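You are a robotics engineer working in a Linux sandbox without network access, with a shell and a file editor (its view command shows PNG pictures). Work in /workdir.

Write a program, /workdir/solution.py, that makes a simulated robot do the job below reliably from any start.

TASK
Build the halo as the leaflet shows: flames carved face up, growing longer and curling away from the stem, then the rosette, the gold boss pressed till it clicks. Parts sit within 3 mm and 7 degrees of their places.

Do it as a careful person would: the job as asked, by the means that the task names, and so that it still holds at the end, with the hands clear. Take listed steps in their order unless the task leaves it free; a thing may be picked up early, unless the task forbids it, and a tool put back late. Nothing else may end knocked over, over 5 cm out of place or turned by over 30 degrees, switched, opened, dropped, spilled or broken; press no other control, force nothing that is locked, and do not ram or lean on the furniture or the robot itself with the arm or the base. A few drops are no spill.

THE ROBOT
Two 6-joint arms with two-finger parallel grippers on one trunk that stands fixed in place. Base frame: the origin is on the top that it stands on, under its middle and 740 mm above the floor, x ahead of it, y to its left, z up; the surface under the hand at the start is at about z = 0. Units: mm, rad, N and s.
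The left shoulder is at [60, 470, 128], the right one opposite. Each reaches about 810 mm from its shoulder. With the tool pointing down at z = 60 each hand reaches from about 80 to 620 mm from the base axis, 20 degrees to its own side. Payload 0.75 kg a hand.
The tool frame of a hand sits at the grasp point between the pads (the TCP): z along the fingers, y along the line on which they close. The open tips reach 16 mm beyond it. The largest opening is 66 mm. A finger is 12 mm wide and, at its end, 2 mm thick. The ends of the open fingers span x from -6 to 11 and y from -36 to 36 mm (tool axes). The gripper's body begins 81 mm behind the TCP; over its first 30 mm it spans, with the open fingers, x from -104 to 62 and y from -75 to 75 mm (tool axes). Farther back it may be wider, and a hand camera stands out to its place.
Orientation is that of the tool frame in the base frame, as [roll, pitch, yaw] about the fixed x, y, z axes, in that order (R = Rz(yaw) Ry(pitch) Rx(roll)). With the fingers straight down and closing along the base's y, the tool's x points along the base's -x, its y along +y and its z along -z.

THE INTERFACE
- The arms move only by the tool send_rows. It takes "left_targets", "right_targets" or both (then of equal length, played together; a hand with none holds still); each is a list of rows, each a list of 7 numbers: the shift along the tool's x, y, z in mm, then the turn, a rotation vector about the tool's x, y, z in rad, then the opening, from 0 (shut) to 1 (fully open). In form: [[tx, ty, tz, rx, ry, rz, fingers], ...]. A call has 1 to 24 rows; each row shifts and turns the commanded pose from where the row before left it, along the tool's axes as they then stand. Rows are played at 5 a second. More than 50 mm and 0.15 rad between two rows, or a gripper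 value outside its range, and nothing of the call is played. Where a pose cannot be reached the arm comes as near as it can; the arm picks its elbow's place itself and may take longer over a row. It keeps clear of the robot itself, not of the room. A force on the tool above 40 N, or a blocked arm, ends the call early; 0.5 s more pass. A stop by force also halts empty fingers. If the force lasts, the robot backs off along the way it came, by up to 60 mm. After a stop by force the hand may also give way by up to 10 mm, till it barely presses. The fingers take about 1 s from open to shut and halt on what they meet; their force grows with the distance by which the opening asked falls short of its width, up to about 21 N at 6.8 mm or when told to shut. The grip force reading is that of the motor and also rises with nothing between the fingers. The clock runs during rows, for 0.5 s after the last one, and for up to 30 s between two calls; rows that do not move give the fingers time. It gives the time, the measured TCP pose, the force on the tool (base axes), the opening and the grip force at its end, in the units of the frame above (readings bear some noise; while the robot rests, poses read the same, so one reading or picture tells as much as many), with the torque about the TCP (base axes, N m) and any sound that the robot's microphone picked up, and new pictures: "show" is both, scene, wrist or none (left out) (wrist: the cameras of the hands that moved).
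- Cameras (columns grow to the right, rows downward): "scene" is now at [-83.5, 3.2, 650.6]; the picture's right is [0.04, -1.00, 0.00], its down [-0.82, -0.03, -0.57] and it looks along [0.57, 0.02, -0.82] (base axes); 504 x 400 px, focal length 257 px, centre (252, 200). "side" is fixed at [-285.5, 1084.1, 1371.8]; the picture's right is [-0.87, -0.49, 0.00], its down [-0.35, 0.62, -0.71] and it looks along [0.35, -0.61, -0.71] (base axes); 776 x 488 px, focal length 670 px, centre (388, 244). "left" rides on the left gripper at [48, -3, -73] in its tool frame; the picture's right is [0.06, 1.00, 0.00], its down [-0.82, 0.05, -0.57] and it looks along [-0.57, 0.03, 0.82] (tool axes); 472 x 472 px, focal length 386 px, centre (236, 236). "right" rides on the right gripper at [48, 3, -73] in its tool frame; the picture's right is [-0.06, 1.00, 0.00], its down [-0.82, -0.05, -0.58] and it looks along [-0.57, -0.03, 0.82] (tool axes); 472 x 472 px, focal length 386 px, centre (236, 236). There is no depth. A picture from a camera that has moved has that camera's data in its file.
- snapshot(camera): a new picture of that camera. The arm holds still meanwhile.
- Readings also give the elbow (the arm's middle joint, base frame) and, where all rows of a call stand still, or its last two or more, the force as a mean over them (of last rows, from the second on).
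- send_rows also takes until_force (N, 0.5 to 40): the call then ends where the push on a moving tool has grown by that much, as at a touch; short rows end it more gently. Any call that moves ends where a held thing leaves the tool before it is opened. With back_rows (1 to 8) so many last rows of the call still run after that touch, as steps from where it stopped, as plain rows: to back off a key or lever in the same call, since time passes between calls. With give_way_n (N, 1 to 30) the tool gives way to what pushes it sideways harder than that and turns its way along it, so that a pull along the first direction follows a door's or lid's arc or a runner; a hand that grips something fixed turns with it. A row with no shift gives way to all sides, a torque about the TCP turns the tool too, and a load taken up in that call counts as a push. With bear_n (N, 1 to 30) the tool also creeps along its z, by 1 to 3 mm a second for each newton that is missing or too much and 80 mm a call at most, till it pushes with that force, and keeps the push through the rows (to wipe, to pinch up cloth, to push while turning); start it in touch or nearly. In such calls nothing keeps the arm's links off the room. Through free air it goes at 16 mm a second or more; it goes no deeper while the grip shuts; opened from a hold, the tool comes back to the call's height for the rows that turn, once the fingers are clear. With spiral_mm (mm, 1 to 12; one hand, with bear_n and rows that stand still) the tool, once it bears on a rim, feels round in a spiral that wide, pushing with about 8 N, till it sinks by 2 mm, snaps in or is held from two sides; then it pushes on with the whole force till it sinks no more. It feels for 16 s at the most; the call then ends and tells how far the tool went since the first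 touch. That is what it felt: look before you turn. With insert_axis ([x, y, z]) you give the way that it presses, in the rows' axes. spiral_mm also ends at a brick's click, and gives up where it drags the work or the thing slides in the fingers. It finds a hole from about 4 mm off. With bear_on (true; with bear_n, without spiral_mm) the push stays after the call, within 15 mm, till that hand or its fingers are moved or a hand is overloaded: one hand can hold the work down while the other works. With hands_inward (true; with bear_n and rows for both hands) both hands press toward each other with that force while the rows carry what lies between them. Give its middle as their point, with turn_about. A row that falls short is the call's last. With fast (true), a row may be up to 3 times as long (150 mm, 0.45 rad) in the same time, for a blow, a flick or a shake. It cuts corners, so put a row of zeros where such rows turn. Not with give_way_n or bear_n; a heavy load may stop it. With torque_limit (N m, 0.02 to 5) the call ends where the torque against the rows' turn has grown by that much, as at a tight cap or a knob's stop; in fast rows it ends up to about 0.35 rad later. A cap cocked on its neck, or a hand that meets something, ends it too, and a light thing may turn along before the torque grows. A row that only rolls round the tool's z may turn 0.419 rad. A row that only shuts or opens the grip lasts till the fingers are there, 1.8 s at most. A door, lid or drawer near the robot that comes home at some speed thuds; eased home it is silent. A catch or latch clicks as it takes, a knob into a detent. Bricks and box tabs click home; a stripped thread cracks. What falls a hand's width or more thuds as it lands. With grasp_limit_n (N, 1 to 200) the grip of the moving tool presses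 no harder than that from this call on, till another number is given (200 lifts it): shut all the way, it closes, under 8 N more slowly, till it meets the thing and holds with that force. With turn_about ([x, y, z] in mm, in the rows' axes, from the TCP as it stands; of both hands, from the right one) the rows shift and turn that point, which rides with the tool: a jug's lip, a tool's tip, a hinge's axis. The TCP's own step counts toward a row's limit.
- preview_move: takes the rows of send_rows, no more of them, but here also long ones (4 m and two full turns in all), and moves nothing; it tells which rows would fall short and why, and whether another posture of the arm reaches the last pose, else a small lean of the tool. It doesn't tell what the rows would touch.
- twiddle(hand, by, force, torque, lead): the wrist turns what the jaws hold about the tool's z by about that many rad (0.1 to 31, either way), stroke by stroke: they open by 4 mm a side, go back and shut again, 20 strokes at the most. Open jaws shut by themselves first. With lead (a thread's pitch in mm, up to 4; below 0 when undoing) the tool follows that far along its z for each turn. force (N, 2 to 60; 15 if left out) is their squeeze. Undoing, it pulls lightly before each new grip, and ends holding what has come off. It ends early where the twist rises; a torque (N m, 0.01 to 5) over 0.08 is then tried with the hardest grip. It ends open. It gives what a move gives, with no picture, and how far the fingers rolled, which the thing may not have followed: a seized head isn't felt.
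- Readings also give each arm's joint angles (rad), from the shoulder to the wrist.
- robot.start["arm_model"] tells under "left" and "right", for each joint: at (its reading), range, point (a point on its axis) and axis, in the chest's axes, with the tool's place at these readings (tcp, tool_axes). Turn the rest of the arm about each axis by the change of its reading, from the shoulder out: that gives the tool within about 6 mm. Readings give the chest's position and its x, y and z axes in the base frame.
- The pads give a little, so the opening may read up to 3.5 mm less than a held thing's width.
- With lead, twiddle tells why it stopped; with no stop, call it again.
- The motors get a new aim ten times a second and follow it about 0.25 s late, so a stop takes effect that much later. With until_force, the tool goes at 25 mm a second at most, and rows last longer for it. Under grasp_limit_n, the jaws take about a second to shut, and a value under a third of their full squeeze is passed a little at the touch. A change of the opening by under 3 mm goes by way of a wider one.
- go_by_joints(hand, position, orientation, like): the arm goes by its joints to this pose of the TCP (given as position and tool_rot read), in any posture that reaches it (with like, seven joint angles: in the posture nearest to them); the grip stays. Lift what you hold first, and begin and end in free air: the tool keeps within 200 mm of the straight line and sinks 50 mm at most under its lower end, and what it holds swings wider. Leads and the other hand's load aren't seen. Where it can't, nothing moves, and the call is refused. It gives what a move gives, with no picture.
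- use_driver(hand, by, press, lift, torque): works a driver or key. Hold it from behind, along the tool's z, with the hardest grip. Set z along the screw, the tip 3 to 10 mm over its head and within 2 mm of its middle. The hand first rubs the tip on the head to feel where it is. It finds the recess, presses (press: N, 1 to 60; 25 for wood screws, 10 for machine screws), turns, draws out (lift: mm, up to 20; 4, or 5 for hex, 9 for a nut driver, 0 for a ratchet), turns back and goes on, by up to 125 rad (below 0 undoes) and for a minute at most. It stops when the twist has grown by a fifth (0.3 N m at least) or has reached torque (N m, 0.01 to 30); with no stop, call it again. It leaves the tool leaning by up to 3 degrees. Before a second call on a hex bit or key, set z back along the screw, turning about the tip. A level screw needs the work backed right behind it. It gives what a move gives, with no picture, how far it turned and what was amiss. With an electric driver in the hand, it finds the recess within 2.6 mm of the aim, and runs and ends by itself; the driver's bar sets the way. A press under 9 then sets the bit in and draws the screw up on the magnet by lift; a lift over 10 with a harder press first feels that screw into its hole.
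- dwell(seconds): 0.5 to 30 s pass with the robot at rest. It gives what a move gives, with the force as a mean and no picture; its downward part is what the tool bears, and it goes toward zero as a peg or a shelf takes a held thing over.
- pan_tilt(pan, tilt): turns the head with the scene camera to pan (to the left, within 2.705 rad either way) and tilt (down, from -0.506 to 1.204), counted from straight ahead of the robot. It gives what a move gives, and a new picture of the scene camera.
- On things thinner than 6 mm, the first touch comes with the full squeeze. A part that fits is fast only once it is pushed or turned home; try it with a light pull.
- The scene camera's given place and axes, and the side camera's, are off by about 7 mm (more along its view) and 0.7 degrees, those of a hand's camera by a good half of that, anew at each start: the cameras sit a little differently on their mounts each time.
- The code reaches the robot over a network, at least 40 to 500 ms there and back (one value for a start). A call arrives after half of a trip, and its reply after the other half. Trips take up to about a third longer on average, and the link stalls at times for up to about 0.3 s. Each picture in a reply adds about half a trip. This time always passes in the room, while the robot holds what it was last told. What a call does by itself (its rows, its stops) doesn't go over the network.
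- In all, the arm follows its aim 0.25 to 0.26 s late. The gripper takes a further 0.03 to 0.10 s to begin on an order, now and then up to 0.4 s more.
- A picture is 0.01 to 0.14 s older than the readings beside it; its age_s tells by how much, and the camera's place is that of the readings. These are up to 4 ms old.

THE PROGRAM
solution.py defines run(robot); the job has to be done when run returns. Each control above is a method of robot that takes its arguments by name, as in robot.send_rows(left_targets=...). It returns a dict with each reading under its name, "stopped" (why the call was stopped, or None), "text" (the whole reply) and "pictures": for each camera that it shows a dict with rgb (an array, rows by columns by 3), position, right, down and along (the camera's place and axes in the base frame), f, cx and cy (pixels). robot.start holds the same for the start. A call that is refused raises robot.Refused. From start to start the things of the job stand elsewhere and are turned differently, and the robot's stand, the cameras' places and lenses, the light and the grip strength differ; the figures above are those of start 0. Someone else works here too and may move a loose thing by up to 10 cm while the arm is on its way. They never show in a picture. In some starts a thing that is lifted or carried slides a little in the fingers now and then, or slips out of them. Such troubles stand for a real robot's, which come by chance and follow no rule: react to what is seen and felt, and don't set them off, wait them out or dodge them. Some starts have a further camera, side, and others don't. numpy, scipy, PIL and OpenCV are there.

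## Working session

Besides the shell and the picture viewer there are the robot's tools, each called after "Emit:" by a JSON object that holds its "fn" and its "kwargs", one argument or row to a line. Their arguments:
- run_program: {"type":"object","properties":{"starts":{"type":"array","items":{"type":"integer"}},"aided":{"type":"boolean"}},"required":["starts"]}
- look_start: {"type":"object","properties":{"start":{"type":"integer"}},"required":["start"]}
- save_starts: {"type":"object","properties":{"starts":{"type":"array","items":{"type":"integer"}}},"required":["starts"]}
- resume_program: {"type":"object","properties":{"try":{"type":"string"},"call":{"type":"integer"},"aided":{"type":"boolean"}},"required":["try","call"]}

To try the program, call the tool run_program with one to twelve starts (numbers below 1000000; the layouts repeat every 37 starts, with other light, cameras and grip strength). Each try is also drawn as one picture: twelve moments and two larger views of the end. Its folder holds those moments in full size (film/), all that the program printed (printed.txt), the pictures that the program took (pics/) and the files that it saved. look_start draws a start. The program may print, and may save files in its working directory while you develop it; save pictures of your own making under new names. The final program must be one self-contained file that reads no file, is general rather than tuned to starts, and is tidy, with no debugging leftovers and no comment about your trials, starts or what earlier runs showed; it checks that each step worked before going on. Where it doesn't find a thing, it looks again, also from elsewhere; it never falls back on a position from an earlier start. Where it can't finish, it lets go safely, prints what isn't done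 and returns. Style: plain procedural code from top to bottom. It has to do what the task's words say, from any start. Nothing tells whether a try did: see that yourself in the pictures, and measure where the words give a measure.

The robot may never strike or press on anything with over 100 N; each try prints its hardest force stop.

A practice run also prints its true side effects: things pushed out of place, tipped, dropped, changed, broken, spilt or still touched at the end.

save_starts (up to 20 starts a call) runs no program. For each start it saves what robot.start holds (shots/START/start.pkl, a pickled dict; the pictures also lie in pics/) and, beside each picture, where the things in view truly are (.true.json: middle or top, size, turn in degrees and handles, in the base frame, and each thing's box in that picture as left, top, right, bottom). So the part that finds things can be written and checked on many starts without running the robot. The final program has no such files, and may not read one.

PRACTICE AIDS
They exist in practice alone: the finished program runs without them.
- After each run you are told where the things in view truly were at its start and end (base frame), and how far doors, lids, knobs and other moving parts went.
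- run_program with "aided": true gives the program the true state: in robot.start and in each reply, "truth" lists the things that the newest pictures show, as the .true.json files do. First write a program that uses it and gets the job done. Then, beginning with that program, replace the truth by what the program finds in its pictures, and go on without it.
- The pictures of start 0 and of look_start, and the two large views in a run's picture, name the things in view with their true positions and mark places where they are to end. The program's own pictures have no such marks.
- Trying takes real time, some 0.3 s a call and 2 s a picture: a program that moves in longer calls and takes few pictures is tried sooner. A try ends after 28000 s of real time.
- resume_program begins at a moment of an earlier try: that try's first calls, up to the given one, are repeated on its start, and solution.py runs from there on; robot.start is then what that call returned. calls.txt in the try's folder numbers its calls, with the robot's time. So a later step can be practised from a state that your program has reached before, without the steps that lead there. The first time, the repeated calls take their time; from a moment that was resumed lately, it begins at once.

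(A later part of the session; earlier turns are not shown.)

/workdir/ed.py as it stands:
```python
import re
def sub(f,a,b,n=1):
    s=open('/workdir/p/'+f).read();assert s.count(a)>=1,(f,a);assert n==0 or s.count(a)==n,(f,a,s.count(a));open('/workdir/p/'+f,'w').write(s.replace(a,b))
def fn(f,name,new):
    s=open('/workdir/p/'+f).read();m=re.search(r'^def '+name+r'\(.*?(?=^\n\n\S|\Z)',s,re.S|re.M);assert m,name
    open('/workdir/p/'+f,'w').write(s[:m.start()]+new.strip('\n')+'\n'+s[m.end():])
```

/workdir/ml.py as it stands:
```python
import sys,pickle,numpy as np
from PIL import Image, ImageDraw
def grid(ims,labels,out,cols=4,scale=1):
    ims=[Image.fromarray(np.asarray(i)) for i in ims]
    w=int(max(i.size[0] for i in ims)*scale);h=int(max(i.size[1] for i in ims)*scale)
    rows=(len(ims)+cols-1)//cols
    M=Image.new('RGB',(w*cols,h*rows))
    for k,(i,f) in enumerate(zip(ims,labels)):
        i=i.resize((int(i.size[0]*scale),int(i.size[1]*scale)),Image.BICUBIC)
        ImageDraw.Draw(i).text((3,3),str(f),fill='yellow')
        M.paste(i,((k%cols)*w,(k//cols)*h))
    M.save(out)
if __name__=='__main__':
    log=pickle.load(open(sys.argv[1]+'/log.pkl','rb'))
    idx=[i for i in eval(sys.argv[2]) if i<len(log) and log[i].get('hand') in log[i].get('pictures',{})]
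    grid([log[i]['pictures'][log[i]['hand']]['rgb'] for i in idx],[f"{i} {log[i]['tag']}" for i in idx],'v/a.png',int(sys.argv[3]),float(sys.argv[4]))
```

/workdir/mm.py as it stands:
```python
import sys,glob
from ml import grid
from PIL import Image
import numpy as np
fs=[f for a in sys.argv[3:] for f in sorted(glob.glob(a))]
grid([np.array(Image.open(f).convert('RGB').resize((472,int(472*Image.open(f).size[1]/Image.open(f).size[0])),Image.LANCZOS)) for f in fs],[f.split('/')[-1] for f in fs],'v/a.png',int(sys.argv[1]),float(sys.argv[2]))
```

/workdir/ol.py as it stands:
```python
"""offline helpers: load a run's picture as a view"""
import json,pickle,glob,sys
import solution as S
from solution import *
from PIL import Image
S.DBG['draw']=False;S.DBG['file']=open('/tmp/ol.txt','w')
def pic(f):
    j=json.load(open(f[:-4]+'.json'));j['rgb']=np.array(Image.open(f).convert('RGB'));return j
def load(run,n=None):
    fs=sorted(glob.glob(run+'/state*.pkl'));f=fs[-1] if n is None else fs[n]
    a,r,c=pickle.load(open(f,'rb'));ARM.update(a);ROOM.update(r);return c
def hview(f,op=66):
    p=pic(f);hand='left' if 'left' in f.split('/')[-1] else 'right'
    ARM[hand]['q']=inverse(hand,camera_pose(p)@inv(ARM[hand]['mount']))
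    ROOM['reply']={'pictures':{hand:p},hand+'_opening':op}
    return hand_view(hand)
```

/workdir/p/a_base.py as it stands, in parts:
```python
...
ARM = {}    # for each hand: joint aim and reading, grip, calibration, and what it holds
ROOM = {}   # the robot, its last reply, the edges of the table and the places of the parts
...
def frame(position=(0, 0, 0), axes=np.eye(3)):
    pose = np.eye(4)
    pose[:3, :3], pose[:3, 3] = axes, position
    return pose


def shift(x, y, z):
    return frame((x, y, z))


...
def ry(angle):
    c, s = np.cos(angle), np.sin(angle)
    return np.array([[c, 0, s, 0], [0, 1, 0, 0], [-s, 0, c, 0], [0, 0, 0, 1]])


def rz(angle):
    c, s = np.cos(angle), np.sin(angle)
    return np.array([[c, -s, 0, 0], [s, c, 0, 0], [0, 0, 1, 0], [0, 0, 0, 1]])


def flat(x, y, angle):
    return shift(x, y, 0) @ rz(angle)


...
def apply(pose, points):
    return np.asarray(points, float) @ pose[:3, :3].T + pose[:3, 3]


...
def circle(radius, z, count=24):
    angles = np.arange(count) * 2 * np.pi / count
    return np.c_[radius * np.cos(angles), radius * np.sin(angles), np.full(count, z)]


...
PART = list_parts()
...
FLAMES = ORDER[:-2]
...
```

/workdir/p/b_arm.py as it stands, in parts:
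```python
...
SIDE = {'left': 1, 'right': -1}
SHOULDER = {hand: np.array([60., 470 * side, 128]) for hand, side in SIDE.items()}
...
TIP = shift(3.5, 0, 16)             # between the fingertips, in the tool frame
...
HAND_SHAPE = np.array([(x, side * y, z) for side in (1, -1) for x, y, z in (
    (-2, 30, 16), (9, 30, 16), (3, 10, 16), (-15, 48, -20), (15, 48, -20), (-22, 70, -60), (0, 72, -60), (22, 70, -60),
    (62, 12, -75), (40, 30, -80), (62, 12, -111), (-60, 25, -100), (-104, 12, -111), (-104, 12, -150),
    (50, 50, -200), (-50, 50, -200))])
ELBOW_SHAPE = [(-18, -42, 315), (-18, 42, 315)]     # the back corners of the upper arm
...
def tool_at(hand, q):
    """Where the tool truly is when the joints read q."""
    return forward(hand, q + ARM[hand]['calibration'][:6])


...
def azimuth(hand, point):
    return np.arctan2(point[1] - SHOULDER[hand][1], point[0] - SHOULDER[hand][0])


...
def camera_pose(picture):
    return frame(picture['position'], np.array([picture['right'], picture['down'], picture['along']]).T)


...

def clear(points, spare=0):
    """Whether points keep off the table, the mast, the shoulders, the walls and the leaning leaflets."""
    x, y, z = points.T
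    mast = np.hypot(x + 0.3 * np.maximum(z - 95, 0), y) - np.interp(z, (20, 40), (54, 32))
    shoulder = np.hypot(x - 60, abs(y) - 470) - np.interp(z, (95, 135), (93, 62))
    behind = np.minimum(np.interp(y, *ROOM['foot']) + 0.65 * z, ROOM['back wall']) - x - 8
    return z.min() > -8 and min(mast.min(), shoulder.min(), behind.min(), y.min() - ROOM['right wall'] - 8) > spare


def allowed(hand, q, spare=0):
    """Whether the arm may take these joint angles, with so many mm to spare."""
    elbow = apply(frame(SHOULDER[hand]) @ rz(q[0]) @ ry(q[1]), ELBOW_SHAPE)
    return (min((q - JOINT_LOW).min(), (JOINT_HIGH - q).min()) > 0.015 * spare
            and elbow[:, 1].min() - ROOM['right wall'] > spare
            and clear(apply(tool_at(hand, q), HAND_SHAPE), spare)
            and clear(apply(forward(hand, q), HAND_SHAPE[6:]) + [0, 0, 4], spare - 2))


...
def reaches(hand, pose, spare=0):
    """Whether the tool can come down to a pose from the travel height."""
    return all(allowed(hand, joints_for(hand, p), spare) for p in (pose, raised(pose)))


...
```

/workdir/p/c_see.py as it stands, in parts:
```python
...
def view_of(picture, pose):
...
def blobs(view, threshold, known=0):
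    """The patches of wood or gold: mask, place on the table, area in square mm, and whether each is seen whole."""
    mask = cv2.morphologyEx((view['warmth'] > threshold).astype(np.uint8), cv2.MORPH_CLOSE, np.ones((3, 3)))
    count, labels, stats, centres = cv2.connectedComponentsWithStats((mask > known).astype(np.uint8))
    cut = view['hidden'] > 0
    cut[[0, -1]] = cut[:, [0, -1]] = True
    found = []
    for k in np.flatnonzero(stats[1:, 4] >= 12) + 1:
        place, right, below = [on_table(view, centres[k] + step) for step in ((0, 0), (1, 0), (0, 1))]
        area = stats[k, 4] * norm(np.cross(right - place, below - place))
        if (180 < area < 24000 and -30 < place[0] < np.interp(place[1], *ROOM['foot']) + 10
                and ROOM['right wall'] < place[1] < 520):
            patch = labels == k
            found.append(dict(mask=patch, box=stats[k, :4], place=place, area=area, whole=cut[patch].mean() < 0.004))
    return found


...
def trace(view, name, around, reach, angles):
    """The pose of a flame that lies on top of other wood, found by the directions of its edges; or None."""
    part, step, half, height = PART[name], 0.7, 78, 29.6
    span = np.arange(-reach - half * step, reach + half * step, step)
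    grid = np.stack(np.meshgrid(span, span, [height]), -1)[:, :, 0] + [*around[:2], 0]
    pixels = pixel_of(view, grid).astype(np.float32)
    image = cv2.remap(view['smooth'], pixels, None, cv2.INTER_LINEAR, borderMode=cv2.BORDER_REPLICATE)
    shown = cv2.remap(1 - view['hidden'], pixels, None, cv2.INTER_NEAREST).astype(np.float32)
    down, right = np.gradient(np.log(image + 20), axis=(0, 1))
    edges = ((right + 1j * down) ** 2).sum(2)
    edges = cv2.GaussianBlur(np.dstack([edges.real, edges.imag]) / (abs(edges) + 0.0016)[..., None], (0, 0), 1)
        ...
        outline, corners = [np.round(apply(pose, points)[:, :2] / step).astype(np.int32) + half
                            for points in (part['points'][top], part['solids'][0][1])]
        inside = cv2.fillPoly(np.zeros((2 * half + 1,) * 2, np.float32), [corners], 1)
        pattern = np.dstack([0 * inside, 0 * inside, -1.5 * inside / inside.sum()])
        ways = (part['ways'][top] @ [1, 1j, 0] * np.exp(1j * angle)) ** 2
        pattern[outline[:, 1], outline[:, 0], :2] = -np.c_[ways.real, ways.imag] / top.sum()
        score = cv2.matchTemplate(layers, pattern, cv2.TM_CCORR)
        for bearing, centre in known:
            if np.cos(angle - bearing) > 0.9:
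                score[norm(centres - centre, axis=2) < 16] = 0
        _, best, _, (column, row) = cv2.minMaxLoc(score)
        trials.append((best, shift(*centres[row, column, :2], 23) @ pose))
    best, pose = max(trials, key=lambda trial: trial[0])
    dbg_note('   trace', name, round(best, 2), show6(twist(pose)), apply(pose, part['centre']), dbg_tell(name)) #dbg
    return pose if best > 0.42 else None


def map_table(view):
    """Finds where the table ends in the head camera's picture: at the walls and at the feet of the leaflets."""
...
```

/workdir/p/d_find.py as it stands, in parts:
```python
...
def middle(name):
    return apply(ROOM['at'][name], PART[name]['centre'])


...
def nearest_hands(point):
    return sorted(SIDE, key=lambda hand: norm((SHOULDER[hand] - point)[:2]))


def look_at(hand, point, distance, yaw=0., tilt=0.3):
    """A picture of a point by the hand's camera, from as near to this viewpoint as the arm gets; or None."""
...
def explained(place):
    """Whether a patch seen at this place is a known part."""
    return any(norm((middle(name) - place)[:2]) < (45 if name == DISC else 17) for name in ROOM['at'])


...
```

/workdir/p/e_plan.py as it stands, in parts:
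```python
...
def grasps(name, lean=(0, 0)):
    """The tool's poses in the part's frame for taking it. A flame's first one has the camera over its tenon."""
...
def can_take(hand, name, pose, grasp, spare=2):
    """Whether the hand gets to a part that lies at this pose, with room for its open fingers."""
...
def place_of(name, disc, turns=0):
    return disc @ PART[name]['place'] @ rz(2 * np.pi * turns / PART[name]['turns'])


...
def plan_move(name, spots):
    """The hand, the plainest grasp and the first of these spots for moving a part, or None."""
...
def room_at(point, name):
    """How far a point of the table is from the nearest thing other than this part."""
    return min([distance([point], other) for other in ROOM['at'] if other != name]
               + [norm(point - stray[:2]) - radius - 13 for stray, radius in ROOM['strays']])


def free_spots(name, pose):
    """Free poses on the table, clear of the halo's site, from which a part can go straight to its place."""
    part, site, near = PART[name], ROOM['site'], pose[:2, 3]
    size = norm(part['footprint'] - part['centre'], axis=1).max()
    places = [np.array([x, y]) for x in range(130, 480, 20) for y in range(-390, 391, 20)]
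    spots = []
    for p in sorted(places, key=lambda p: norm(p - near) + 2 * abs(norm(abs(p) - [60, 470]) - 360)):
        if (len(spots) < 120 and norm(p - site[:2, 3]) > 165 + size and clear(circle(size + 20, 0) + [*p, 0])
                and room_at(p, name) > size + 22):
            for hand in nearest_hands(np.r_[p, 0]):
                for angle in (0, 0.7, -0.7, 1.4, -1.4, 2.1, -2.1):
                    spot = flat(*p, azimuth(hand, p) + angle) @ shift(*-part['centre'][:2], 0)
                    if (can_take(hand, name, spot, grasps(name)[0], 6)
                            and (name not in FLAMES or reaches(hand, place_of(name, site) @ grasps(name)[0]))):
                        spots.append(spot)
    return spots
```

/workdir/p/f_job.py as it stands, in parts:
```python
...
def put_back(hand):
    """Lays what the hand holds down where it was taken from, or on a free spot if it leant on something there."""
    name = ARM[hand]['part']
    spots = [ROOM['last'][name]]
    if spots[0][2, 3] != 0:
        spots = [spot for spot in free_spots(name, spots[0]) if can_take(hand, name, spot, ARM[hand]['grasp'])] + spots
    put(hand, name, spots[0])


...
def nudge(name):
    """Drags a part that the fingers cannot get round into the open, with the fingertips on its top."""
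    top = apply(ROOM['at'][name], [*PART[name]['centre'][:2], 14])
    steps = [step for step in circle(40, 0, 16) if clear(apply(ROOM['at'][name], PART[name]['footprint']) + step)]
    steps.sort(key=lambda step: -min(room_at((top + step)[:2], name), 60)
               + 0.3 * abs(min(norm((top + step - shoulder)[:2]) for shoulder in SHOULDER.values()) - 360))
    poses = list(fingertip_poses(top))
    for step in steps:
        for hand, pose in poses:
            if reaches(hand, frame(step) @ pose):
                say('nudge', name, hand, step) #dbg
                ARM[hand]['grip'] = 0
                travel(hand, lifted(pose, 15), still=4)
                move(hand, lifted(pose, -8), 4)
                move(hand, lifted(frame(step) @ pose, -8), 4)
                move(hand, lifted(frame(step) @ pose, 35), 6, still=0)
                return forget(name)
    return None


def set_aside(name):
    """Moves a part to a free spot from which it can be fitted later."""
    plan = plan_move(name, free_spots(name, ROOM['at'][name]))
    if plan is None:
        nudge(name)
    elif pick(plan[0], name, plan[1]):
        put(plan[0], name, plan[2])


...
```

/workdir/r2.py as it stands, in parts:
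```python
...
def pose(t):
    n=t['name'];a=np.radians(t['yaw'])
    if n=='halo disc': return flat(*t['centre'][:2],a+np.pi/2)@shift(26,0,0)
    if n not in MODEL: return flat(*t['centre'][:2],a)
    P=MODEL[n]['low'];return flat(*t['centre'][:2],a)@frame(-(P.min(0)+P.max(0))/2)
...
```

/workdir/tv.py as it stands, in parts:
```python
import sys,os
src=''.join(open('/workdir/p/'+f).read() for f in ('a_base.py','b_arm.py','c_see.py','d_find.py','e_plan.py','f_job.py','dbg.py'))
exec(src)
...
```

```bash
cd /workdir && grep -c "left the tool" runs/0[12]*/log.txt | grep -v ":0"; ls -d runs/0[12]*/ | wc -l; echo; for s in 16 17 19 22 23; do grep "   trace" runs/029_start$s/log.txt | sed 's/flame//; s/|.*\] \[/ [/' | awk '$4>0.38' | cut -c1-130 | awk 'NR%4==1' | head -12; done; echo; grep -v miss runs/029_start23/log.txt | awk '/LANDED left long/{f=1} f{print; n++} n>42{exit}' | cut -c1-170; grep -v miss runs/029_start20/log.txt | tail -14 | cut -c1-250
```

```text
runs/014_start24/log.txt:2
runs/020_start24/log.txt:1
runs/028_start14/log.txt:1
47

   trace right long  0.53 [224.1 -44.0 16.0  [206.2 -34.1  23. ] ([202.0, -26.0, 24.0], 137.0, 'tilt', 2, [15.0, 33.0])
   trace right medium  0.39 [207.6 -26.8 16.0  [191.7 -28.5  23. ] ([248.0, 97.0, 12.0], 177.0, 'tilt', 90, [-27.0, 52.0])
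   trace right medium  0.39 [207.6 -26.8 16.0  [191.7 -28.5  23. ] ([248.0, 97.0, 12.0], 177.0, 'tilt', 90, [-27.0, 52.0])
   trace right medium  0.39 [297.9 499.4 16.0  [313.2 504.2  23. ] ([248.0, 97.0, 12.0], 177.0, 'tilt', 90, [-27.0, 52.0])
   trace right medium  0.42 [200.6 -30.5 16.0  [184.6 -31.6  23. ] ([248.0, 97.0, 12.0], 177.0, 'tilt', 90, [-27.0, 52.0])
   trace right medium  0.39 [297.2 498.7 16.0  [312.5 503.5  23. ] ([248.0, 97.0, 12.0], 177.0, 'tilt', 90, [-27.0, 52.0])
   trace right medium  0.44 [197.7 -33.9 16.0  [181.7 -35.   23. ] ([248.0, 97.0, 12.0], 177.0, 'tilt', 90, [-27.0, 52.0])
   trace right short  0.6 [205.8 32.4 16.0  [217.1  27.8  23. ] ([221.0, 25.0, 24.0], -36.0, 'tilt', 0, [16.0, 32.0])
   trace right short  0.61 [191.5 41.5 16.0  [202.9  37.   23. ] ([207.0, 34.0, 24.0], -36.0, 'tilt', 0, [16.0, 32.0])
   trace right short  0.6 [190.4 40.2 16.0  [201.4  34.7  23. ] ([206.0, 31.0, 24.0], -39.0, 'tilt', 0, [16.0, 32.0])
   trace right short  0.61 [190.2 37.0 16.0  [200.7  30.7  23. ] ([205.0, 28.0, 24.0], -44.0, 'tilt', 0, [16.0, 32.0])
   trace right short  0.59 [192.4 38.2 16.0  [202.4  31.2  23. ] ([206.0, 28.0, 24.0], -48.0, 'tilt', 0, [16.0, 32.0])
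   trace right short  0.6 [193.8 38.9 16.0  [203.5  31.4  23. ] ([207.0, 28.0, 24.0], -51.0, 'tilt', 0, [16.0, 32.0])
   trace right short  0.58 [192.5 37.8 16.0  [201.9  30.   23. ] ([205.0, 27.0, 24.0], -54.0, 'tilt', 0, [16.0, 32.0])
   trace left long  0.5 [295.1 149.9 16.0  [283.6 132.9  23. ] ([290.0, 128.0, 17.0], -108.0, 'tilt', 17, [-4.0, 38.0])
   trace left long  0.51 [295.1 150.1 16.0  [283.7 133.1  23. ] ([290.0, 128.0, 17.0], -108.0, 'tilt', 17, [-4.0, 38.0])
   trace left long  0.51 [295.1 150.0 16.0  [283.7 133.   23. ] ([290.0, 128.0, 17.0], -108.0, 'tilt', 17, [-4.0, 38.0])
   trace left medium  0.45 [267.4 172.4 16.0  [282.7 167.6  23. ] ([295.0, 169.0, 8.0], -2.0, 'tilt', 0, [0.0, 16.0])
   trace left medium  0.48 [267.2 172.8 16.0  [282.5 168.   23. ] ([295.0, 169.0, 8.0], -2.0, 'tilt', 0, [0.0, 16.0])
   trace left medium  0.47 [267.0 173.3 16.0  [282.3 168.5  23. ] ([295.0, 169.0, 8.0], -2.0, 'tilt', 0, [0.0, 16.0])
   trace left medium  0.47 [266.8 173.0 16.0  [282.1 168.2  23. ] ([295.0, 169.0, 8.0], -2.0, 'tilt', 0, [0.0, 16.0])

## 151 LANDED left long flame ([290.0, 128.0, 17.0], -108.0, 'tilt', 17, [-4.0, 38.0]) r=159
## 151 saved landed
   head sees halo [3.4 3.2 0.2 | 0.0 0.0 0.0]
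152 l t529 [315.2 450.2 211.9] F [7.6, -0.8, 2.5] op 0.2    
153 l t534 [268.6 159.4 164.7] F [-5.9, 8.4, -3.3] op 66.3 P   
   make out left long flame 0.59 0.05 12 [281.2 132.5 -1.9 | -2.7 0.8 47.6]
   make out left long flame 0.6 0.11 13 [294.8 128.2 -2.1 | -1.3 -3.8 155.5]
   make out left long flame 0.98 0.79 102 [296.0 153.4 20.8 | 11.7 -0.2 -109.4]
   make out left long flame 0.5 0.14 34 [282.2 128.7 1.1 | -2.5 -5.0 -22.8]
## 153 made out left long flame [296.0 153.4 20.8 | 11.7 -0.2 -109.4] [284.7 135.4  24.4] ([290.0, 128.0, 17.0], -108.0, 'tilt', 17, [-4.0, 38.0])
   head cal 6 [-0.2 -0.0 0.5 | 0.0 0.0 -0.0] 0.28 0.27 wall -579.0 726.0 [726, 726, 516, 513, 513, 513, 513, 513, 513, 513, 513, 723, 723, 723]
## 153 pick left long flame left [16.0 -1.2 18.5 | 0.0 0.0 0.0]
154 l t539 [289.1 142.2  49.2] F [1.0, -1.8, 4.6] op 57.3 P   
   sight left long flame 59 0.4 [-12.0 -0.1 -1.7 | 0.1 1.7 2.9]
   sight left long flame 81 0.57 [-7.2 1.9 -4.7 | 4.6 1.3 1.0]
155 l t544 [316.3 450.  211.3] F [1.5, 0.0, -4.9] op 57.3    
156 head
   head sees halo [3.4 3.2 0.2 | 0.0 0.0 0.0]
157 l t546 [316.6 450.1 212.2] F [2.2, -0.3, -4.5] op 57.3    
158 l t550 [267.9 159.4 163.1] F [-2.3, 5.3, -0.9] op 66.4 P   
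   make out left long flame 0.63 0.07 12 [280.6 132.3 -3.5 | 5.4 6.3 44.9]
   make out left long flame 0.6 0.14 17 [297.0 130.6 -3.5 | -6.0 -4.1 157.7]
   make out left long flame 0.96 0.72 106 [296.2 153.4 20.3 | 13.6 1.4 -109.8]
   make out left long flame 0.49 0.12 28 [281.8 128.6 4.7 | -1.5 -5.5 -24.3]
   trace left long flame 0.5 [295.1 149.9 16.0 | -0.0 -0.0 -112.5] [283.6 132.9  23. ] ([290.0, 128.0, 17.0], -108.0, 'tilt', 17, [-4.0, 38.0])
## 158 made out left long flame [295.1 149.9 16.0 | -0.0 -0.0 -112.5] [283.6 132.9  23. ] ([290.0, 128.0, 17.0], -108.0, 'tilt', 17, [-4.0, 38.0])
   head cal 6 [-0.1 -0.0 0.3 | -0.0 0.0 -0.0] 0.27 0.27 wall -579.0 726.0 [726, 726, 516, 513, 513, 513, 513, 513, 513, 513, 513, 723, 723, 723]
## 158 pick left long flame left [16.0 -1.2 18.5 | 0.0 0.0 0.0]
159 l t561 [289.  138.8  47.9] F [1.0, -1.6, 4.0] op 56.8 P   
   trace left long flame 0.39 [295.3 146.7 16.0 | -0.0 -0.0 -107.9] [285.2 128.9  23. ] ([290.0, 128.0, 17.0], -108.0, 'tilt', 17, [-4.0, 38.0])
160 l t567 [316.3 449.3 211.7] F [2.9, -0.2, -4.1] op 56.8    
161 head
   head sees halo [3.4 3.2 0.2 | 0.0 0.0 0.0]
162 l t569 [316.4 449.2 212.5] F [2.7, -1.0, -3.6] op 56.8    
163 l t573 [268.3 159.6 163.9] F [-3.0, 5.8, -1.9] op 66.1 P   
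   make out left long flame 0.66 0.05 11 [279.2 130.9 -1.3 | -1.6 0.9 45.2]
   make out left long flame 0.6 0.15 17 [297.1 129.1 -3.8 | -7.9 -7.3 158.1]
   make out left long flame 0.93 0.43 50 [299.5 151.5 9.0 | 2.9 -6.0 -114.8]
   make out left long flame 0.52 0.12 28 [283.0 130.3 0.8 | -2.9 -5.0 -21.7]
   trace left long flame 0.51 [295.0 149.3 16.0 | -0.0 -0.0 -112.5] [283.6 132.3  23. ] ([290.0, 128.0, 17.0], -108.0, 'tilt', 17, [-4.0, 38.0])
## 163 made out left long flame [295.0 149.3 16.0 | -0.0 -0.0 -112.5] [283.6 132.3  23. ] ([290.0, 128.0, 17.0], -108.0, 'tilt', 17, [-4.0, 38.0])
   head cal 6 [-0.2 0.1 -0.3 | 0.0 0.0 -0.0] 0.27 0.27 wall -579.0 726.0 [726, 726, 516, 513, 513, 513, 513, 513, 513, 513, 513, 723, 723, 723]
## 163 pick left long flame left [16.0 -1.2 18.5 | 0.0 0.0 0.0]
   hold 202 1.0 [-1.7 1.2 0.5 | 0.2 0.5 -0.3] vs grasp [-0.8 0.3 1.3 | 0.3 0.4 -0.4]
## 95 insert crown flame right
96 r t355 [254.1  61.2  62.4] F [-5.6, -15.3, -1.8] op 42.4    
97 r t357 [254.3  61.3  62.4] F [-5.0, -16.6, -2.6] op 0.4    
## 97 DROP crown flame [374.2 -83.5  86.7]
## 97 put crown flame right [368.9 -471.2 0.0 | 0.0 0.0 122.8]
98 r t362 [ 315.6 -450.2  213.4] F [9.1, 1.4, 3.7] op 0.4    
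99 head
## 99 LANDED crown flame ([414.0, -49.0, 8.0], 122.0, 'tilt', 179, [-1.0, 16.0]) r=210
## 99 saved landed
   head sees halo [-0.0 0.0 0.0 | 0.0 0.0 -0.0]
100 r t365 [ 315.1 -450.3  213.2] F [6.2, 1.6, 1.2] op 0.4    
101 r t368 [ 264.7 -560.9  205. ] F [-2.2, 1.2, -1.0] op 66.0   STOP stopped in row 9 (right hand): the force on the tool passed its limit at 40 N (the readings are from after the stop); the commanded pose is now the measured one 
102 r t370 [ 264.8 -561.   204.8] F [-2.5, 0.8, -0.9] op 66.0 P   
```

```bash
cd /workdir && grep -v miss runs/029_start22/log.txt | awk '/LANDED right short/{f=1} f{print; n++} n>60{exit}' | cut -c1-150 | grep -v "like\|make out"; grep -B6 -A3 "STOP None" runs/029_start20/log.txt | cut -c1-250; grep "head cal" runs/029_start20/log.txt | head -2
```

```text
## 340 LANDED right short flame ([221.0, 25.0, 24.0], -36.0, 'tilt', 0, [16.0, 32.0]) r=29
## 340 saved landed
   head sees halo [0.0 -0.0 -0.0 | 0.0 0.0 0.0]
## 340 sweep [208.1 215.5   0. ] [('right short flame', ([221.0, 25.0, 24.0], -36.0, 'tilt', 0, [16.0, 32.0]))]
341 l t1166 [314.1 450.5 212.7] F [4.7, -0.3, 2.5] op 0.4    
342 l t1171 [194.6 245.8 156.7] F [-3.0, 6.3, -3.4] op 66.0 P   
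   trace right short flame 0.37 [250.8 83.4 16.0 | 0.0 0.0 -4.5] [262.9  85.5  23. ] ([221.0, 25.0, 24.0], -36.0, 'tilt', 0, [16.0, 32.0])
## 342 sweep [195.2  -1.1   7. ] [('right short flame', ([221.0, 25.0, 24.0], -36.0, 'tilt', 0, [16.0, 32.0]))]
343 l t1178 [315.6 449.8 213.1] F [0.6, 0.3, -4.2] op 66.0    
344 r t1179 [ 314.5 -450.9  212.5] F [2.8, 0.0, 0.3] op 44.3    
345 r t1184 [189.9 -35.4 163.4] F [-4.0, -12.9, -3.6] op 66.0 P   
   trace right short flame 0.6 [205.8 32.4 16.0 | 0.0 0.0 -36.0] [217.1  27.8  23. ] ([221.0, 25.0, 24.0], -36.0, 'tilt', 0, [16.0, 32.0])
## 345 made out right short flame [205.8 32.4 16.0 | 0.0 0.0 -36.0] [217.1  27.8  23. ] ([221.0, 25.0, 24.0], -36.0, 'tilt', 0, [16.0, 32.0])
## 345 nudge right short flame left [-28.3  28.3   0. ]
346 r t1193 [ 315.5 -450.   212.7] F [7.7, 0.1, 4.7] op 66.0    
347 l t1194 [316.  450.  215.5] F [1.6, -0.5, -1.6] op 66.0    
348 l t1200 [216.7  27.6  44.6] F [0.6, -1.5, 3.8] op 0.0    
349 l t1201 [216.6  27.7  44.3] F [0.6, -1.7, 3.6] op 0.0    
350 l t1203 [216.9  26.3  31.8] F [-0.9, 1.5, 19.0] op 0.0    
351 l t1207 [198.   51.6  31.5] F [5.7, -10.3, 7.4] op 0.0    
352 l t1209 [190.   56.   63.5] F [0.1, 0.3, -5.8] op 0.0    
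353 l t1213 [316.  448.9 212. ] F [7.6, -0.9, 2.5] op 0.0    
354 head
   head sees halo [0.0 -0.0 -0.0 | 0.0 0.0 0.0]
## 354 sweep [205.8  32.4  16. ] [('right short flame', ([208.0, 36.0, 24.0], -35.0, 'tilt', 0, [16.0, 32.0]))]
355 l t1216 [315.5 449.6 212.8] F [7.1, -0.6, 3.5] op 0.0    
356 l t1221 [197.7  65.3 172.9] F [-4.5, 13.5, -5.2] op 65.8 P   
   trace right short flame 0.66 [192.5 42.7 16.0 | 0.0 0.0 -36.0] [203.9  38.2  23. ] ([208.0, 36.0, 24.0], -35.0, 'tilt', 0, [16.0, 32.0])
## 356 made out right short flame [192.5 42.7 16.0 | 0.0 0.0 -36.0] [203.9  38.2  23. ] ([208.0, 36.0, 24.0], -35.0, 'tilt', 0, [16.0, 32.0])
## 356 pick right short flame right [16.0 1.2 18.5 | 0.0 0.0 0.0]
357 l t1228 [315.1 450.4 212.3] F [5.5, -0.6, 0.8] op 65.8    
358 r t1229 [ 313.9 -450.2  212.4] F [4.8, 0.2, 2.4] op 66.0    
359 r t1235 [201.1  36.7  48.2] F [-0.3, 2.2, 2.7] op 57.1    
360 r t1236 [201.   36.6  47.9] F [1.9, 1.2, 3.8] op 57.1 P   
   trace right short flame 0.58 [192.0 42.9 16.0 | 0.0 0.0 -36.0] [203.4  38.4  23. ] ([208.0, 36.0, 24.0], -35.0, 'tilt', 0, [16.0, 32.0])
361 r t1239 [202.4  36.1  18.4] F [0.2, 0.9, 3.6] op 57.1    
362 r t1241 [202.9  35.5  17.3] F [-3.0, -9.3, 1.9] op 38.2    
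363 r t1243 [202.8  33.9  49.9] F [1.3, 2.0, -5.6] op 38.2 P   
   hold 0 0 [0.0 0.0 0.0 | -0.0 -0.0 -0.0] vs grasp [-0.7 0.7 1.2 | -0.0 -0.0 0.3]
## 363 put right short flame right [192.0 42.9 16.0 | 0.0 0.0 -36.0]
364 r t1245 [203.5  36.1  60.6] F [-2.8, -11.6, -2.1] op 38.2 P   
   hold 0 0 [0.0 0.0 0.0 | 0.0 -0.0 -0.0] vs grasp [-0.7 0.7 1.2 | -0.0 -0.0 0.3]
365 r t1248 [203.   34.5  35.1] F [1.0, 1.2, 3.0] op 38.2    
366 r t1250 [202.9  33.1  32. ] F [-2.6, -9.7, -0.3] op 48.3    
367 r t1252 [202.2  31.9  75.8] F [1.3, 3.1, -5.3] op 48.3    
368 r t1258 [ 316.1 -450.   212.3] F [7.1, 1.5, 1.3] op 48.3    
369 head
   head sees halo [0.0 -0.0 -0.0 | 0.0 0.0 0.0]
## 369 sweep [192.   42.9  16. ] [('right short flame', ([207.0, 34.0, 24.0], -36.0, 'tilt', 0, [16.0, 32.0]))]
370 l t1260 [312.9 450.9 211.5] F [0.6, -0.3, -0.8] op 65.8    
371 l t1264 [186.5  76.4 172.8] F [-3.0, 11.3, -5.6] op 65.8 P   
   trace right short flame 0.67 [192.0 41.3 16.0 | 0.0 0.0 -36.0] [203.4  36.8  23. ] ([207.0, 34.0, 24.0], -36.0, 'tilt', 0, [16.0, 32.0])
## 371 made out right short flame [192.0 41.3 16.0 | 0.0 0.0 -36.0] [203.4  36.8  23. ] ([207.0, 34.0, 24.0], -36.0, 'tilt', 0, [16.0, 32.0])
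## 371 pick right short flame right [16.0 1.2 18.5 | 0.0 0.0 0.0]
372 l t1271 [315.4 449.9 213.9] F [6.6, -0.7, 3.1] op 65.8    
373 r t1272 [ 314.7 -451.3  212.2] F [6.0, -0.5, 1.4] op 48.3    
374 r t1278 [200.5  35.3  49.4] F [0.2, 1.9, 4.3] op 57.2    
375 r t1279 [200.5  35.2  49.1] F [-0.1, 1.1, 3.6] op 57.2 P   
   trace right short flame 0.61 [191.5 41.5 16.0 | 0.0 0.0 -36.0] [202.9  37.   23. ] ([207.0, 34.0, 24.0], -36.0, 'tilt', 0, [16.0, 32.0])
376 r t1282 [202.2  35.   17.8] F [-0.6, 1.5, 3.2] op 57.2    
377 r t1284 [201.6  34.9  16.5] F [-1.6, -6.0, 2.1] op 38.2    
38 l t146 [316.9 449.6 213.1] F [-4.5, 0.7, -2.2] op 65.8    
39 l t152 [-28.2 418.4 166.3] F [0.0, 0.3, 1.7] op 65.8    
40 l t154 [-28.4 444.6 163.6] F [-0.2, -0.3, 1.5] op 65.8 P   
    miss [0.4 1.2 -1.5 | 0.1 -0.4 0.2] dq [-1.7  4.4  5.  -4.2 -3.  -5.4] lead [-0.3 -4.  -2.4  2.7  6.   9.4] run [-2801   169   367  -267   430   335]
   head cal 11 [0.9 0.0 0.0 | -0.0 -0.1 -0.0] 0.42 0.41 wall -624.0 732.0 [732, 507, 507, 507, 510, 510, 513, 516, 516, 519, 723, 720, 720, 720]
## 40 pick left long flame left [9.0 -1.2 18.5 | 0.0 0.0 180.0]
41 l t159 [ 30.2 149.5  92.4] F [1.5, 8.0, -0.6] op 56.9   STOP None 
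    miss [-243.6 72.3 59.9 | 8.5 -11.3 -36.2] dq [-727.1 -374.7  356.9  214.3  154.1 -166.4] lead [0. 0. 0. 0. 0. 0.] run [1808  776   44 -228  -82  183]
42 l t160 [ 29.7 149.2  92.6] F [1.0, 6.4, -0.9] op 56.9 P   
   sight left long flame 0 0 [-0.0 -0.0 0.0 | 0.0 0.0 0.0]
   head cal 10 [1.8 0.3 1.7 | -0.1 -0.2 -0.1] 0.64 0.44 wall -630.0 732.0 [732, 510, 510, 510, 513, 513, 516, 519, 519, 522, 726, 726, 726, 726]
   head cal 11 [0.9 0.0 0.0 | -0.0 -0.1 -0.0] 0.42 0.41 wall -624.0 732.0 [732, 507, 507, 507, 510, 510, 513, 516, 516, 519, 723, 720, 720, 720]
```

```bash
cd /workdir && cat > /tmp/t.py <<'EOF'
from ol import *
run='runs/029_start20';print(load(run),ROOM['right wall'])
hand='right';point=ROOM['last']['crown flame'][:3,3];print(point)
got={}
def fake(hand,path,**o): got['p']=path;raise SystemExit
S.drive=fake;S.renew_aim=lambda h:None
try: look_at(hand,point,260)
except SystemExit: pass
for q in got['p']:
    T=tool_at(hand,q);P=apply(T,HAND_SHAPE);e=apply(frame(SHOULDER[hand]) @ rz(q[0]) @ ry(q[1]), ELBOW_SHAPE)
    print((T@TIP)[:3,3],np.degrees(q),'hand ymin',P[:,1].min().round(),P[:,1].argmin(),'elbow',e[:,1].min().round(),allowed(hand,q,-2))
EOF
python3 /tmp/t.py; tail -5 runs/029_start20/calls.txt | cut -c1-300; ls runs/029_start20/pics | grep png | tr '\n' ' ' | cut -c1-700; grep -n "sweep\|found" runs/029_start20/log.txt | head -20 | cut -c1-120
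```

```text
99 -624.0
[ 368.9 -471.2    0. ]
[ 315.6 -450.2  213.4] [  3.8 -19.1 109.5   0.7  89.3   5.2] hand ymin -522.0 22 elbow -520.0 True
[ 322.7 -457.7  194.3] [  1.9 -13.7 108.5   1.   90.6   3.4] hand ymin -530.0 22 elbow -515.0 True
[ 329.7 -465.8  175.3] [  0.2  -8.  107.    0.9  92.    1.9] hand ymin -538.0 22 elbow -512.0 True
[ 336.5 -474.4  156.5] [ -1.4  -2.  105.1   0.6  93.6   0.6] hand ymin -547.0 22 elbow -511.0 True
98 362.4 s send_rows
99 363.6 s pan_tilt
100 364.8 s go_by_joints
101 368.5 s send_rows
102 369.6 s send_rows
000_left.png 000_right.png 000_scene.png 000_side.png 003_scene.png 004_scene.png 006_right.png 008_right.png 010_right.png 014_right.png 015_right.png 020_left.png 022_left.png 024_left.png 028_left.png 029_left.png 034_scene.png 035_scene.png 037_right.png 038_right.png 040_right.png 041_right.png 043_right.png 047_left.png 048_left.png 050_left.png 051_left.png 054_scene.png 057_left.png 060_left.png 063_scene.png 065_left.png 066_left.png 070_left.png 073_left.png 080_scene.png 082_right.png 085_right.png 087_right.png 091_right.png 094_scene.png 095_scene.png 098_right.png 099_right.png 102_right.png 103_right.png 107_left.png 108_left.png 111_left.png 112_left.png 116_scene.png 117_sce
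66:   found crown flame [369.2 -472.2 -3.0 | 0.5 0.3 123.0] err [-0.3 1.8 -3.0 | -0.0 0.4 1.0]
72:   found left short flame [311.6 -305.3 -1.0 | -2.1 0.9 129.1] err [-1.7 0.4 -1.0 | -1.4 -1.2 1.1]
76:   found rosette [440.1 -292.3 -3.8 | -0.6 0.3 15.1] err [0.1 2.7 -3.8 | -0.3 0.7 91.1]
80:   found right long flame [374.4 -149.6 -1.7 | 0.6 0.8 -89.7] err [-3.4 2.8 -1.7 | 0.9 0.1 1.3]
86:   found right tiny flame [77.8 -263.3 -1.7 | -0.7 1.0 -156.8] err [-0.6 0.2 -1.7 | 0.6 0.6 1.2]
90:   found boss [348.8 -77.3 -2.1 | -1.2 -0.0 -0.9] err [-2.2 1.7 -2.1 | -1.0 -1.0 -89.9]
94:   found left tiny flame [397.1 111.8 -0.3 | -0.3 0.3 -124.2] err [-5.2 1.7 -0.3 | 0.1 0.3 0.8]
100:   found right medium flame [93.4 12.3 1.4 | 0.0 -0.7 -94.5] err [-2.4 -0.1 1.4 | -0.5 -0.5 0.5]
109:   found left long flame [279.3 65.9 0.7 | -1.7 -0.7 121.2] err [-3.3 -0.4 0.7 | -0.2 -1.5 0.2]
115:   found right short flame [385.4 194.3 -1.4 | 0.2 -0.5 -154.0] err [-3.7 -1.3 -1.4 | -0.3 -0.2 1.0]
121:   found left medium flame [368.2 309.2 3.3 | -0.9 -0.3 159.2] err [-3.9 -0.3 3.3 | 0.1 -0.7 1.2]
155:   found left long flame [279.3 66.2 0.8 | -1.6 -0.8 121.3] err [-3.2 -0.2 0.8 | -0.0 -1.5 0.3]
```

```bash
cd /workdir && ls runs/029_start20/pics | grep png | tail -5; cat > /tmp/t.py <<'EOF'
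from ol import *
run='runs/029_start20';print(load(run),ROOM['right wall'],ROOM['strays'])
fs=sorted(glob.glob(run+'/pics/*scene.png'))
for f in (fs[3],fs[4],fs[-1]):
    p=pic(f);v=view_of(p,ROOM['head error']@camera_pose(p));map_table(v)
    print(f,ROOM['right wall'])
    for b in blobs(v,0.17):
        if not explained(b['place']): print('  ',b['place'],round(b['area']),b['box'])
EOF
python3 /tmp/t.py; P=runs/029_start20/pics; python3 mm.py 2 1.6 $(ls $P/*scene.png | tail -1) $(ls $P/*right.png | tail -1) $P/035_scene.png $P/051_left.png
```

```text
117_scene.png
120_right.png
123_right.png
128_scene.png
131_right.png
99 -624.0 [(array([237.4, 398.8,   7. ]), np.float64(15.010766121530686)), (array([  -2. , -503.8,    7. ]), np.float64(9.324728002491497))]
runs/029_start20/pics/034_scene.png -624.0
   [ 356.4 -452.2    7. ] 3127 [395 153  26  18]
   [271.9  87.2   7. ] 2749 [207 178  31  15]
   [ 211.6 -115.5    7. ] 14697 [270 183  68  46]
   [237.  398.8   7. ] 659 [104 191  12  11]
   [  -0.6 -503.3    7. ] 287 [463 287  20   4]
runs/029_start20/pics/035_scene.png -624.0
   [ 356.4 -452.1    7. ] 3116 [395 153  26  18]
   [272.   87.1   7. ] 2731 [207 178  31  15]
   [ 211.6 -115.2    7. ] 14697 [270 183  68  46]
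   [237.2 398.4   7. ] 650 [105 191  11  11]
   [  -1.7 -504.6    7. ] 220 [465 286  16   5]
runs/029_start20/pics/128_scene.png -624.0
   [415.7 -53.6   7. ] 3143 [259 137  26  17]
   [236.8 398.2   7. ] 650 [105 191  11  11]
   [  -1.1 -487.3    7. ] 256 [458 286  15   6]
```

View /workdir/v/a.png

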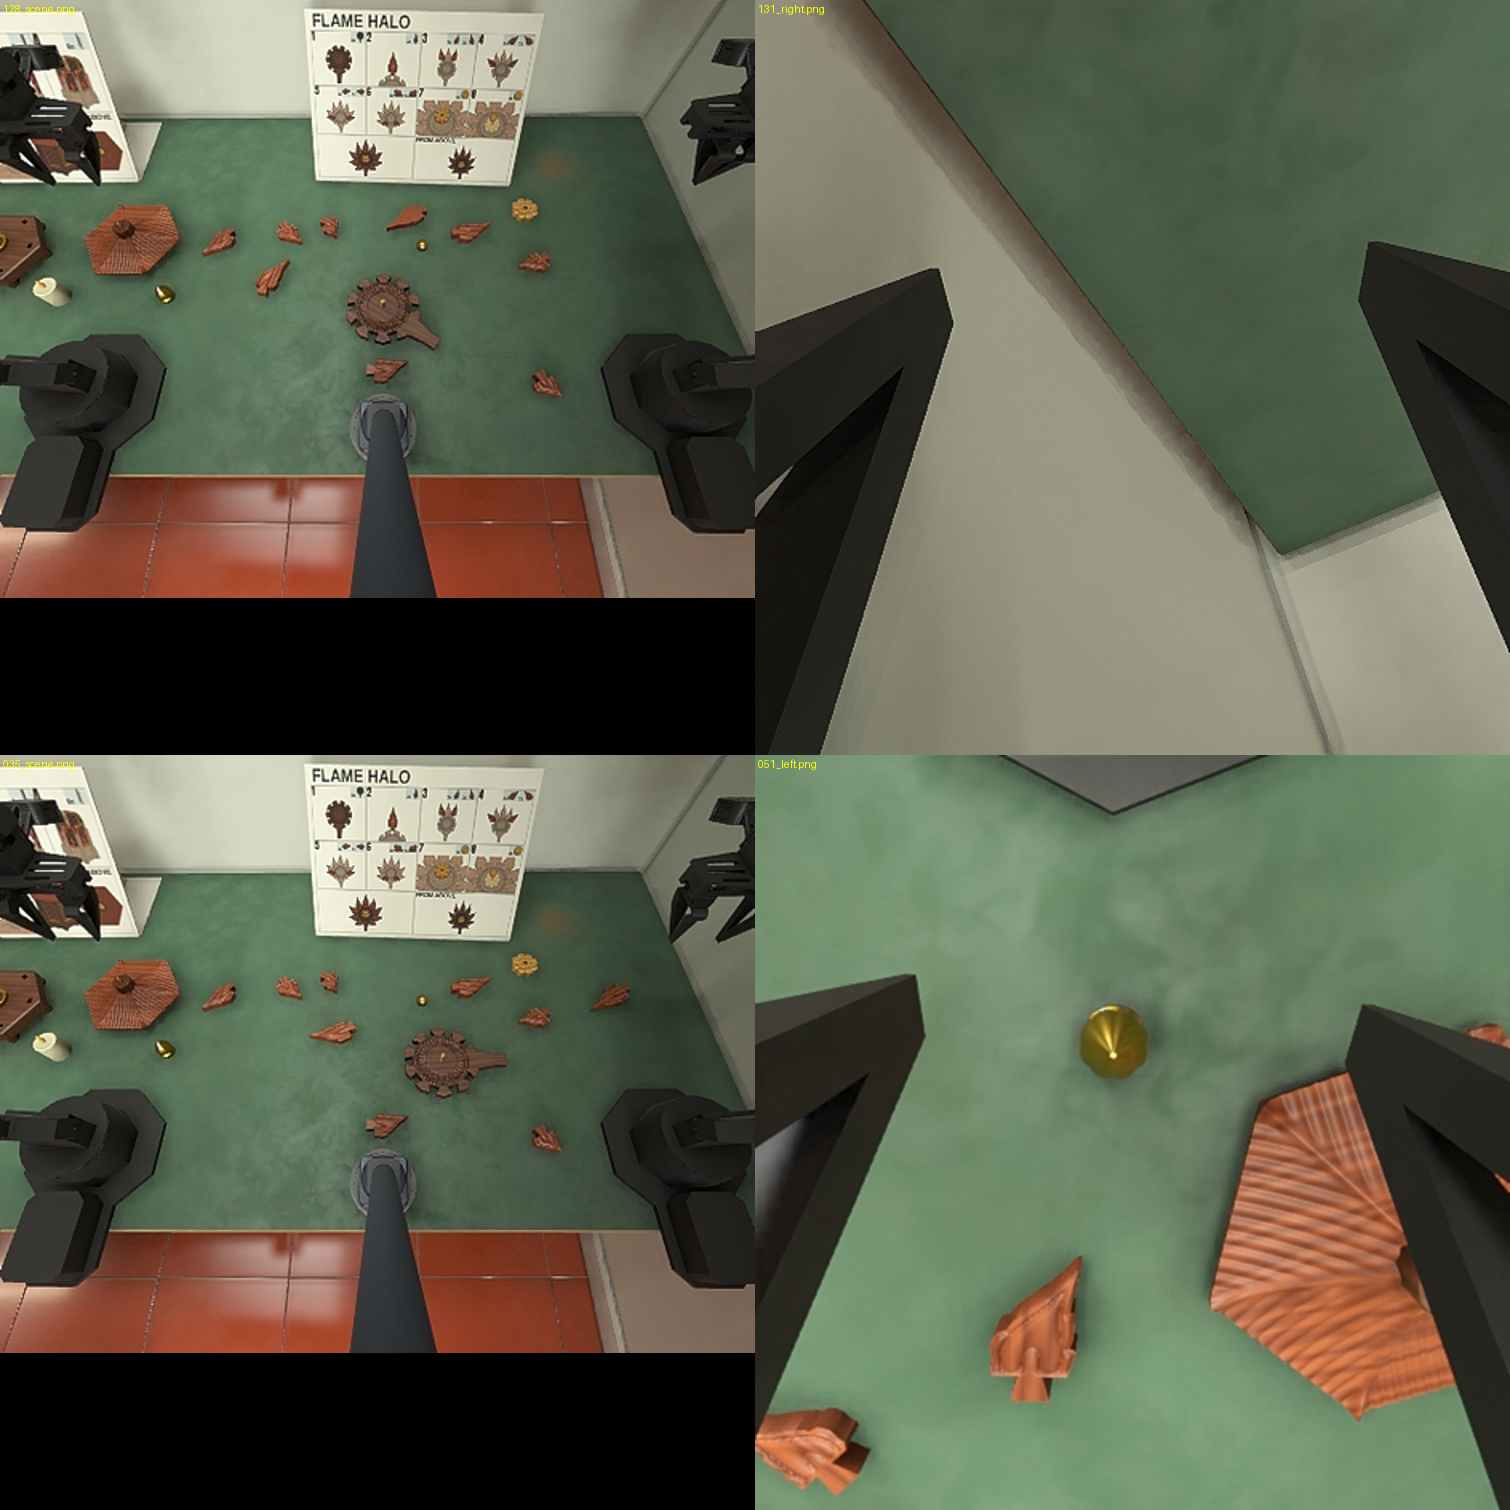

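```bash
cd /workdir && cat > /tmp/x.py <<'EOF'
from ed import *
sub('c_see.py',"PART[name], 0.7, 78, 29.6","PART[name], 0.7, 84, 29.6")
sub('c_see.py',"if np.cos(angle - bearing) > 0.9:","if np.cos(angle - bearing) > 0.7:")
sub('c_see.py','''        if (180 < area < 24000 and -30 < place[0] < np.interp(place[1], *ROOM['foot']) + 10
                and ROOM['right wall'] < place[1] < 520):''','''        if (180 < area < 24000 and -30 < place[0] < np.interp(place[1], *ROOM['foot']) + 10
                and ROOM['right wall'] < place[1] < 520 and np.hypot(min(place[0] - 60, 0) * 0.3 + max(place[0] - 60, 0), abs(place[1]) - 470) > 95):''')
sub('c_see.py',"np.hypot(min(place[0] - 60, 0) * 0.3 + max(place[0] - 60, 0), abs(place[1]) - 470) > 95):","off_shoulders(place) > 95):")
sub('b_arm.py','''def clear(points, spare=0):''','''def off_shoulders(points):
    return np.hypot(points[..., 0] - SHOULDER['left'][0], abs(points[..., 1]) - SHOULDER['left'][1])


def clear(points, spare=0):''')
sub('b_arm.py',"np.hypot(x - 60, abs(y) - 470) -","off_shoulders(points) -")
sub('b_arm.py',"> 0.015 * spare\n","> 0.015 * spare and -2 < SIDE[hand] * q[0] < 1\n")
sub('c_see.py',"180 < area < 24000 and -30 < place[0] <","180 < area < 24000 and 0 < place[0] <")
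fn('e_plan.py','free_spots','''
def free_spots(name, pose, hands=SIDE):
    """Free poses on the table for these hands, clear of the halo's site, from which a part can go to its place."""
    part, site, near = PART[name], ROOM['site'], pose[:2, 3]
    size = norm(part['footprint'] - part['centre'], axis=1).max()
    places = [np.array([x, y]) for x in range(130, 480, 20) for y in range(-390, 391, 20)]
    spots = []
    for p in sorted(places, key=lambda p: norm(p - near) + 2 * abs(off_shoulders(p) - 360)):
        if (len(spots) < 120 and norm(p - site[:2, 3]) > 165 + size and clear(circle(size + 20, 0) + [*p, 0])
                and room_at(p, name) > size + 22):
            for hand in [hand for hand in nearest_hands(np.r_[p, 0]) if hand in hands]:
                for angle in (0, 0.7, -0.7, 1.4, -1.4, 2.1, -2.1):
                    spot = flat(*p, azimuth(hand, p) + angle) @ shift(*-part['centre'][:2], 0)
                    if (can_take(hand, name, spot, grasps(name)[0], 6)
                            and (name not in FLAMES or reaches(hand, place_of(name, site) @ grasps(name)[0]))):
                        spots.append(spot)
    return spots
''')
sub('f_job.py',"free_spots(name, spots[0]) if can_take(hand, name, spot, ARM[hand]['grasp'])] + spots","free_spots(name, spots[0], [hand])\n                 if can_take(hand, name, spot, ARM[hand]['grasp'])] + spots")
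sub('f_job.py',"abs(min(norm((top + step - shoulder)[:2]) for shoulder in SHOULDER.values()) - 360)","abs(off_shoulders(top + step) - 360)")
sub('f_job.py','''    plan = plan_move(name, free_spots(name, ROOM['at'][name]))
    if plan is None:''','''    plan = plan_move(name, [spot for hand in nearest_hands(middle(name))
                            for spot in free_spots(name, ROOM['at'][name], hand)])
    if plan is None:''')
sub('f_job.py',"free_spots(name, spots[0], [hand])","free_spots(name, spots[0], hand)")
fn('e_plan.py','free_spots','''
def free_spots(name, pose, hand):
    """Free poses on the table, clear of the halo's site, from which this hand can take a part to its place."""
    part, site, near = PART[name], ROOM['site'], pose[:2, 3]
    size = norm(part['footprint'] - part['centre'], axis=1).max()
    places = [np.array([x, y]) for x in range(130, 480, 20) for y in range(-390, 391, 20)]
    spots = []
    for p in sorted(places, key=lambda p: norm(p - near) + 2 * abs(norm(p - SHOULDER[hand][:2]) - 360)):
        if (len(spots) < 120 and norm(p - site[:2, 3]) > 165 + size and clear(circle(size + 20, 0) + [*p, 0])
                and room_at(p, name) > size + 22):
            turned = [flat(*p, azimuth(hand, p) + angle) @ shift(*-part['centre'][:2], 0)
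                      for angle in (0, 0.7, -0.7, 1.4, -1.4, 2.1, -2.1)]
            spots += [spot for spot in turned if can_take(hand, name, spot, grasps(name)[0], 6)]
    return spots
''')
EOF
python3 /tmp/x.py; grep -n "free_spots" p/*.py; grep -n "def workable" -A6 p/e_plan.py
```

```text
p/e_plan.py:118:def free_spots(name, pose, hand):
p/f_job.py:126:        spots = [spot for spot in free_spots(name, spots[0], hand)
p/f_job.py:164:                            for spot in free_spots(name, ROOM['at'][name], hand)])
89:def workable(disc, spare, hands=2):
90-    """Whether so many hands can reach each empty slot of a disc at this pose, and its flame has room there."""
91-    empty = [name for name in FLAMES if name not in ROOM['fitted']]
92-    return (all(sum(reaches(hand, place_of(name, disc) @ grasps(name)[0], spare) for hand in SIDE) >= hands
93-                for name in empty)
94-            and all(clear(apply(place_of(name, disc), PART[name]['footprint']), spare + 4) for name in [DISC] + empty))
95-
```

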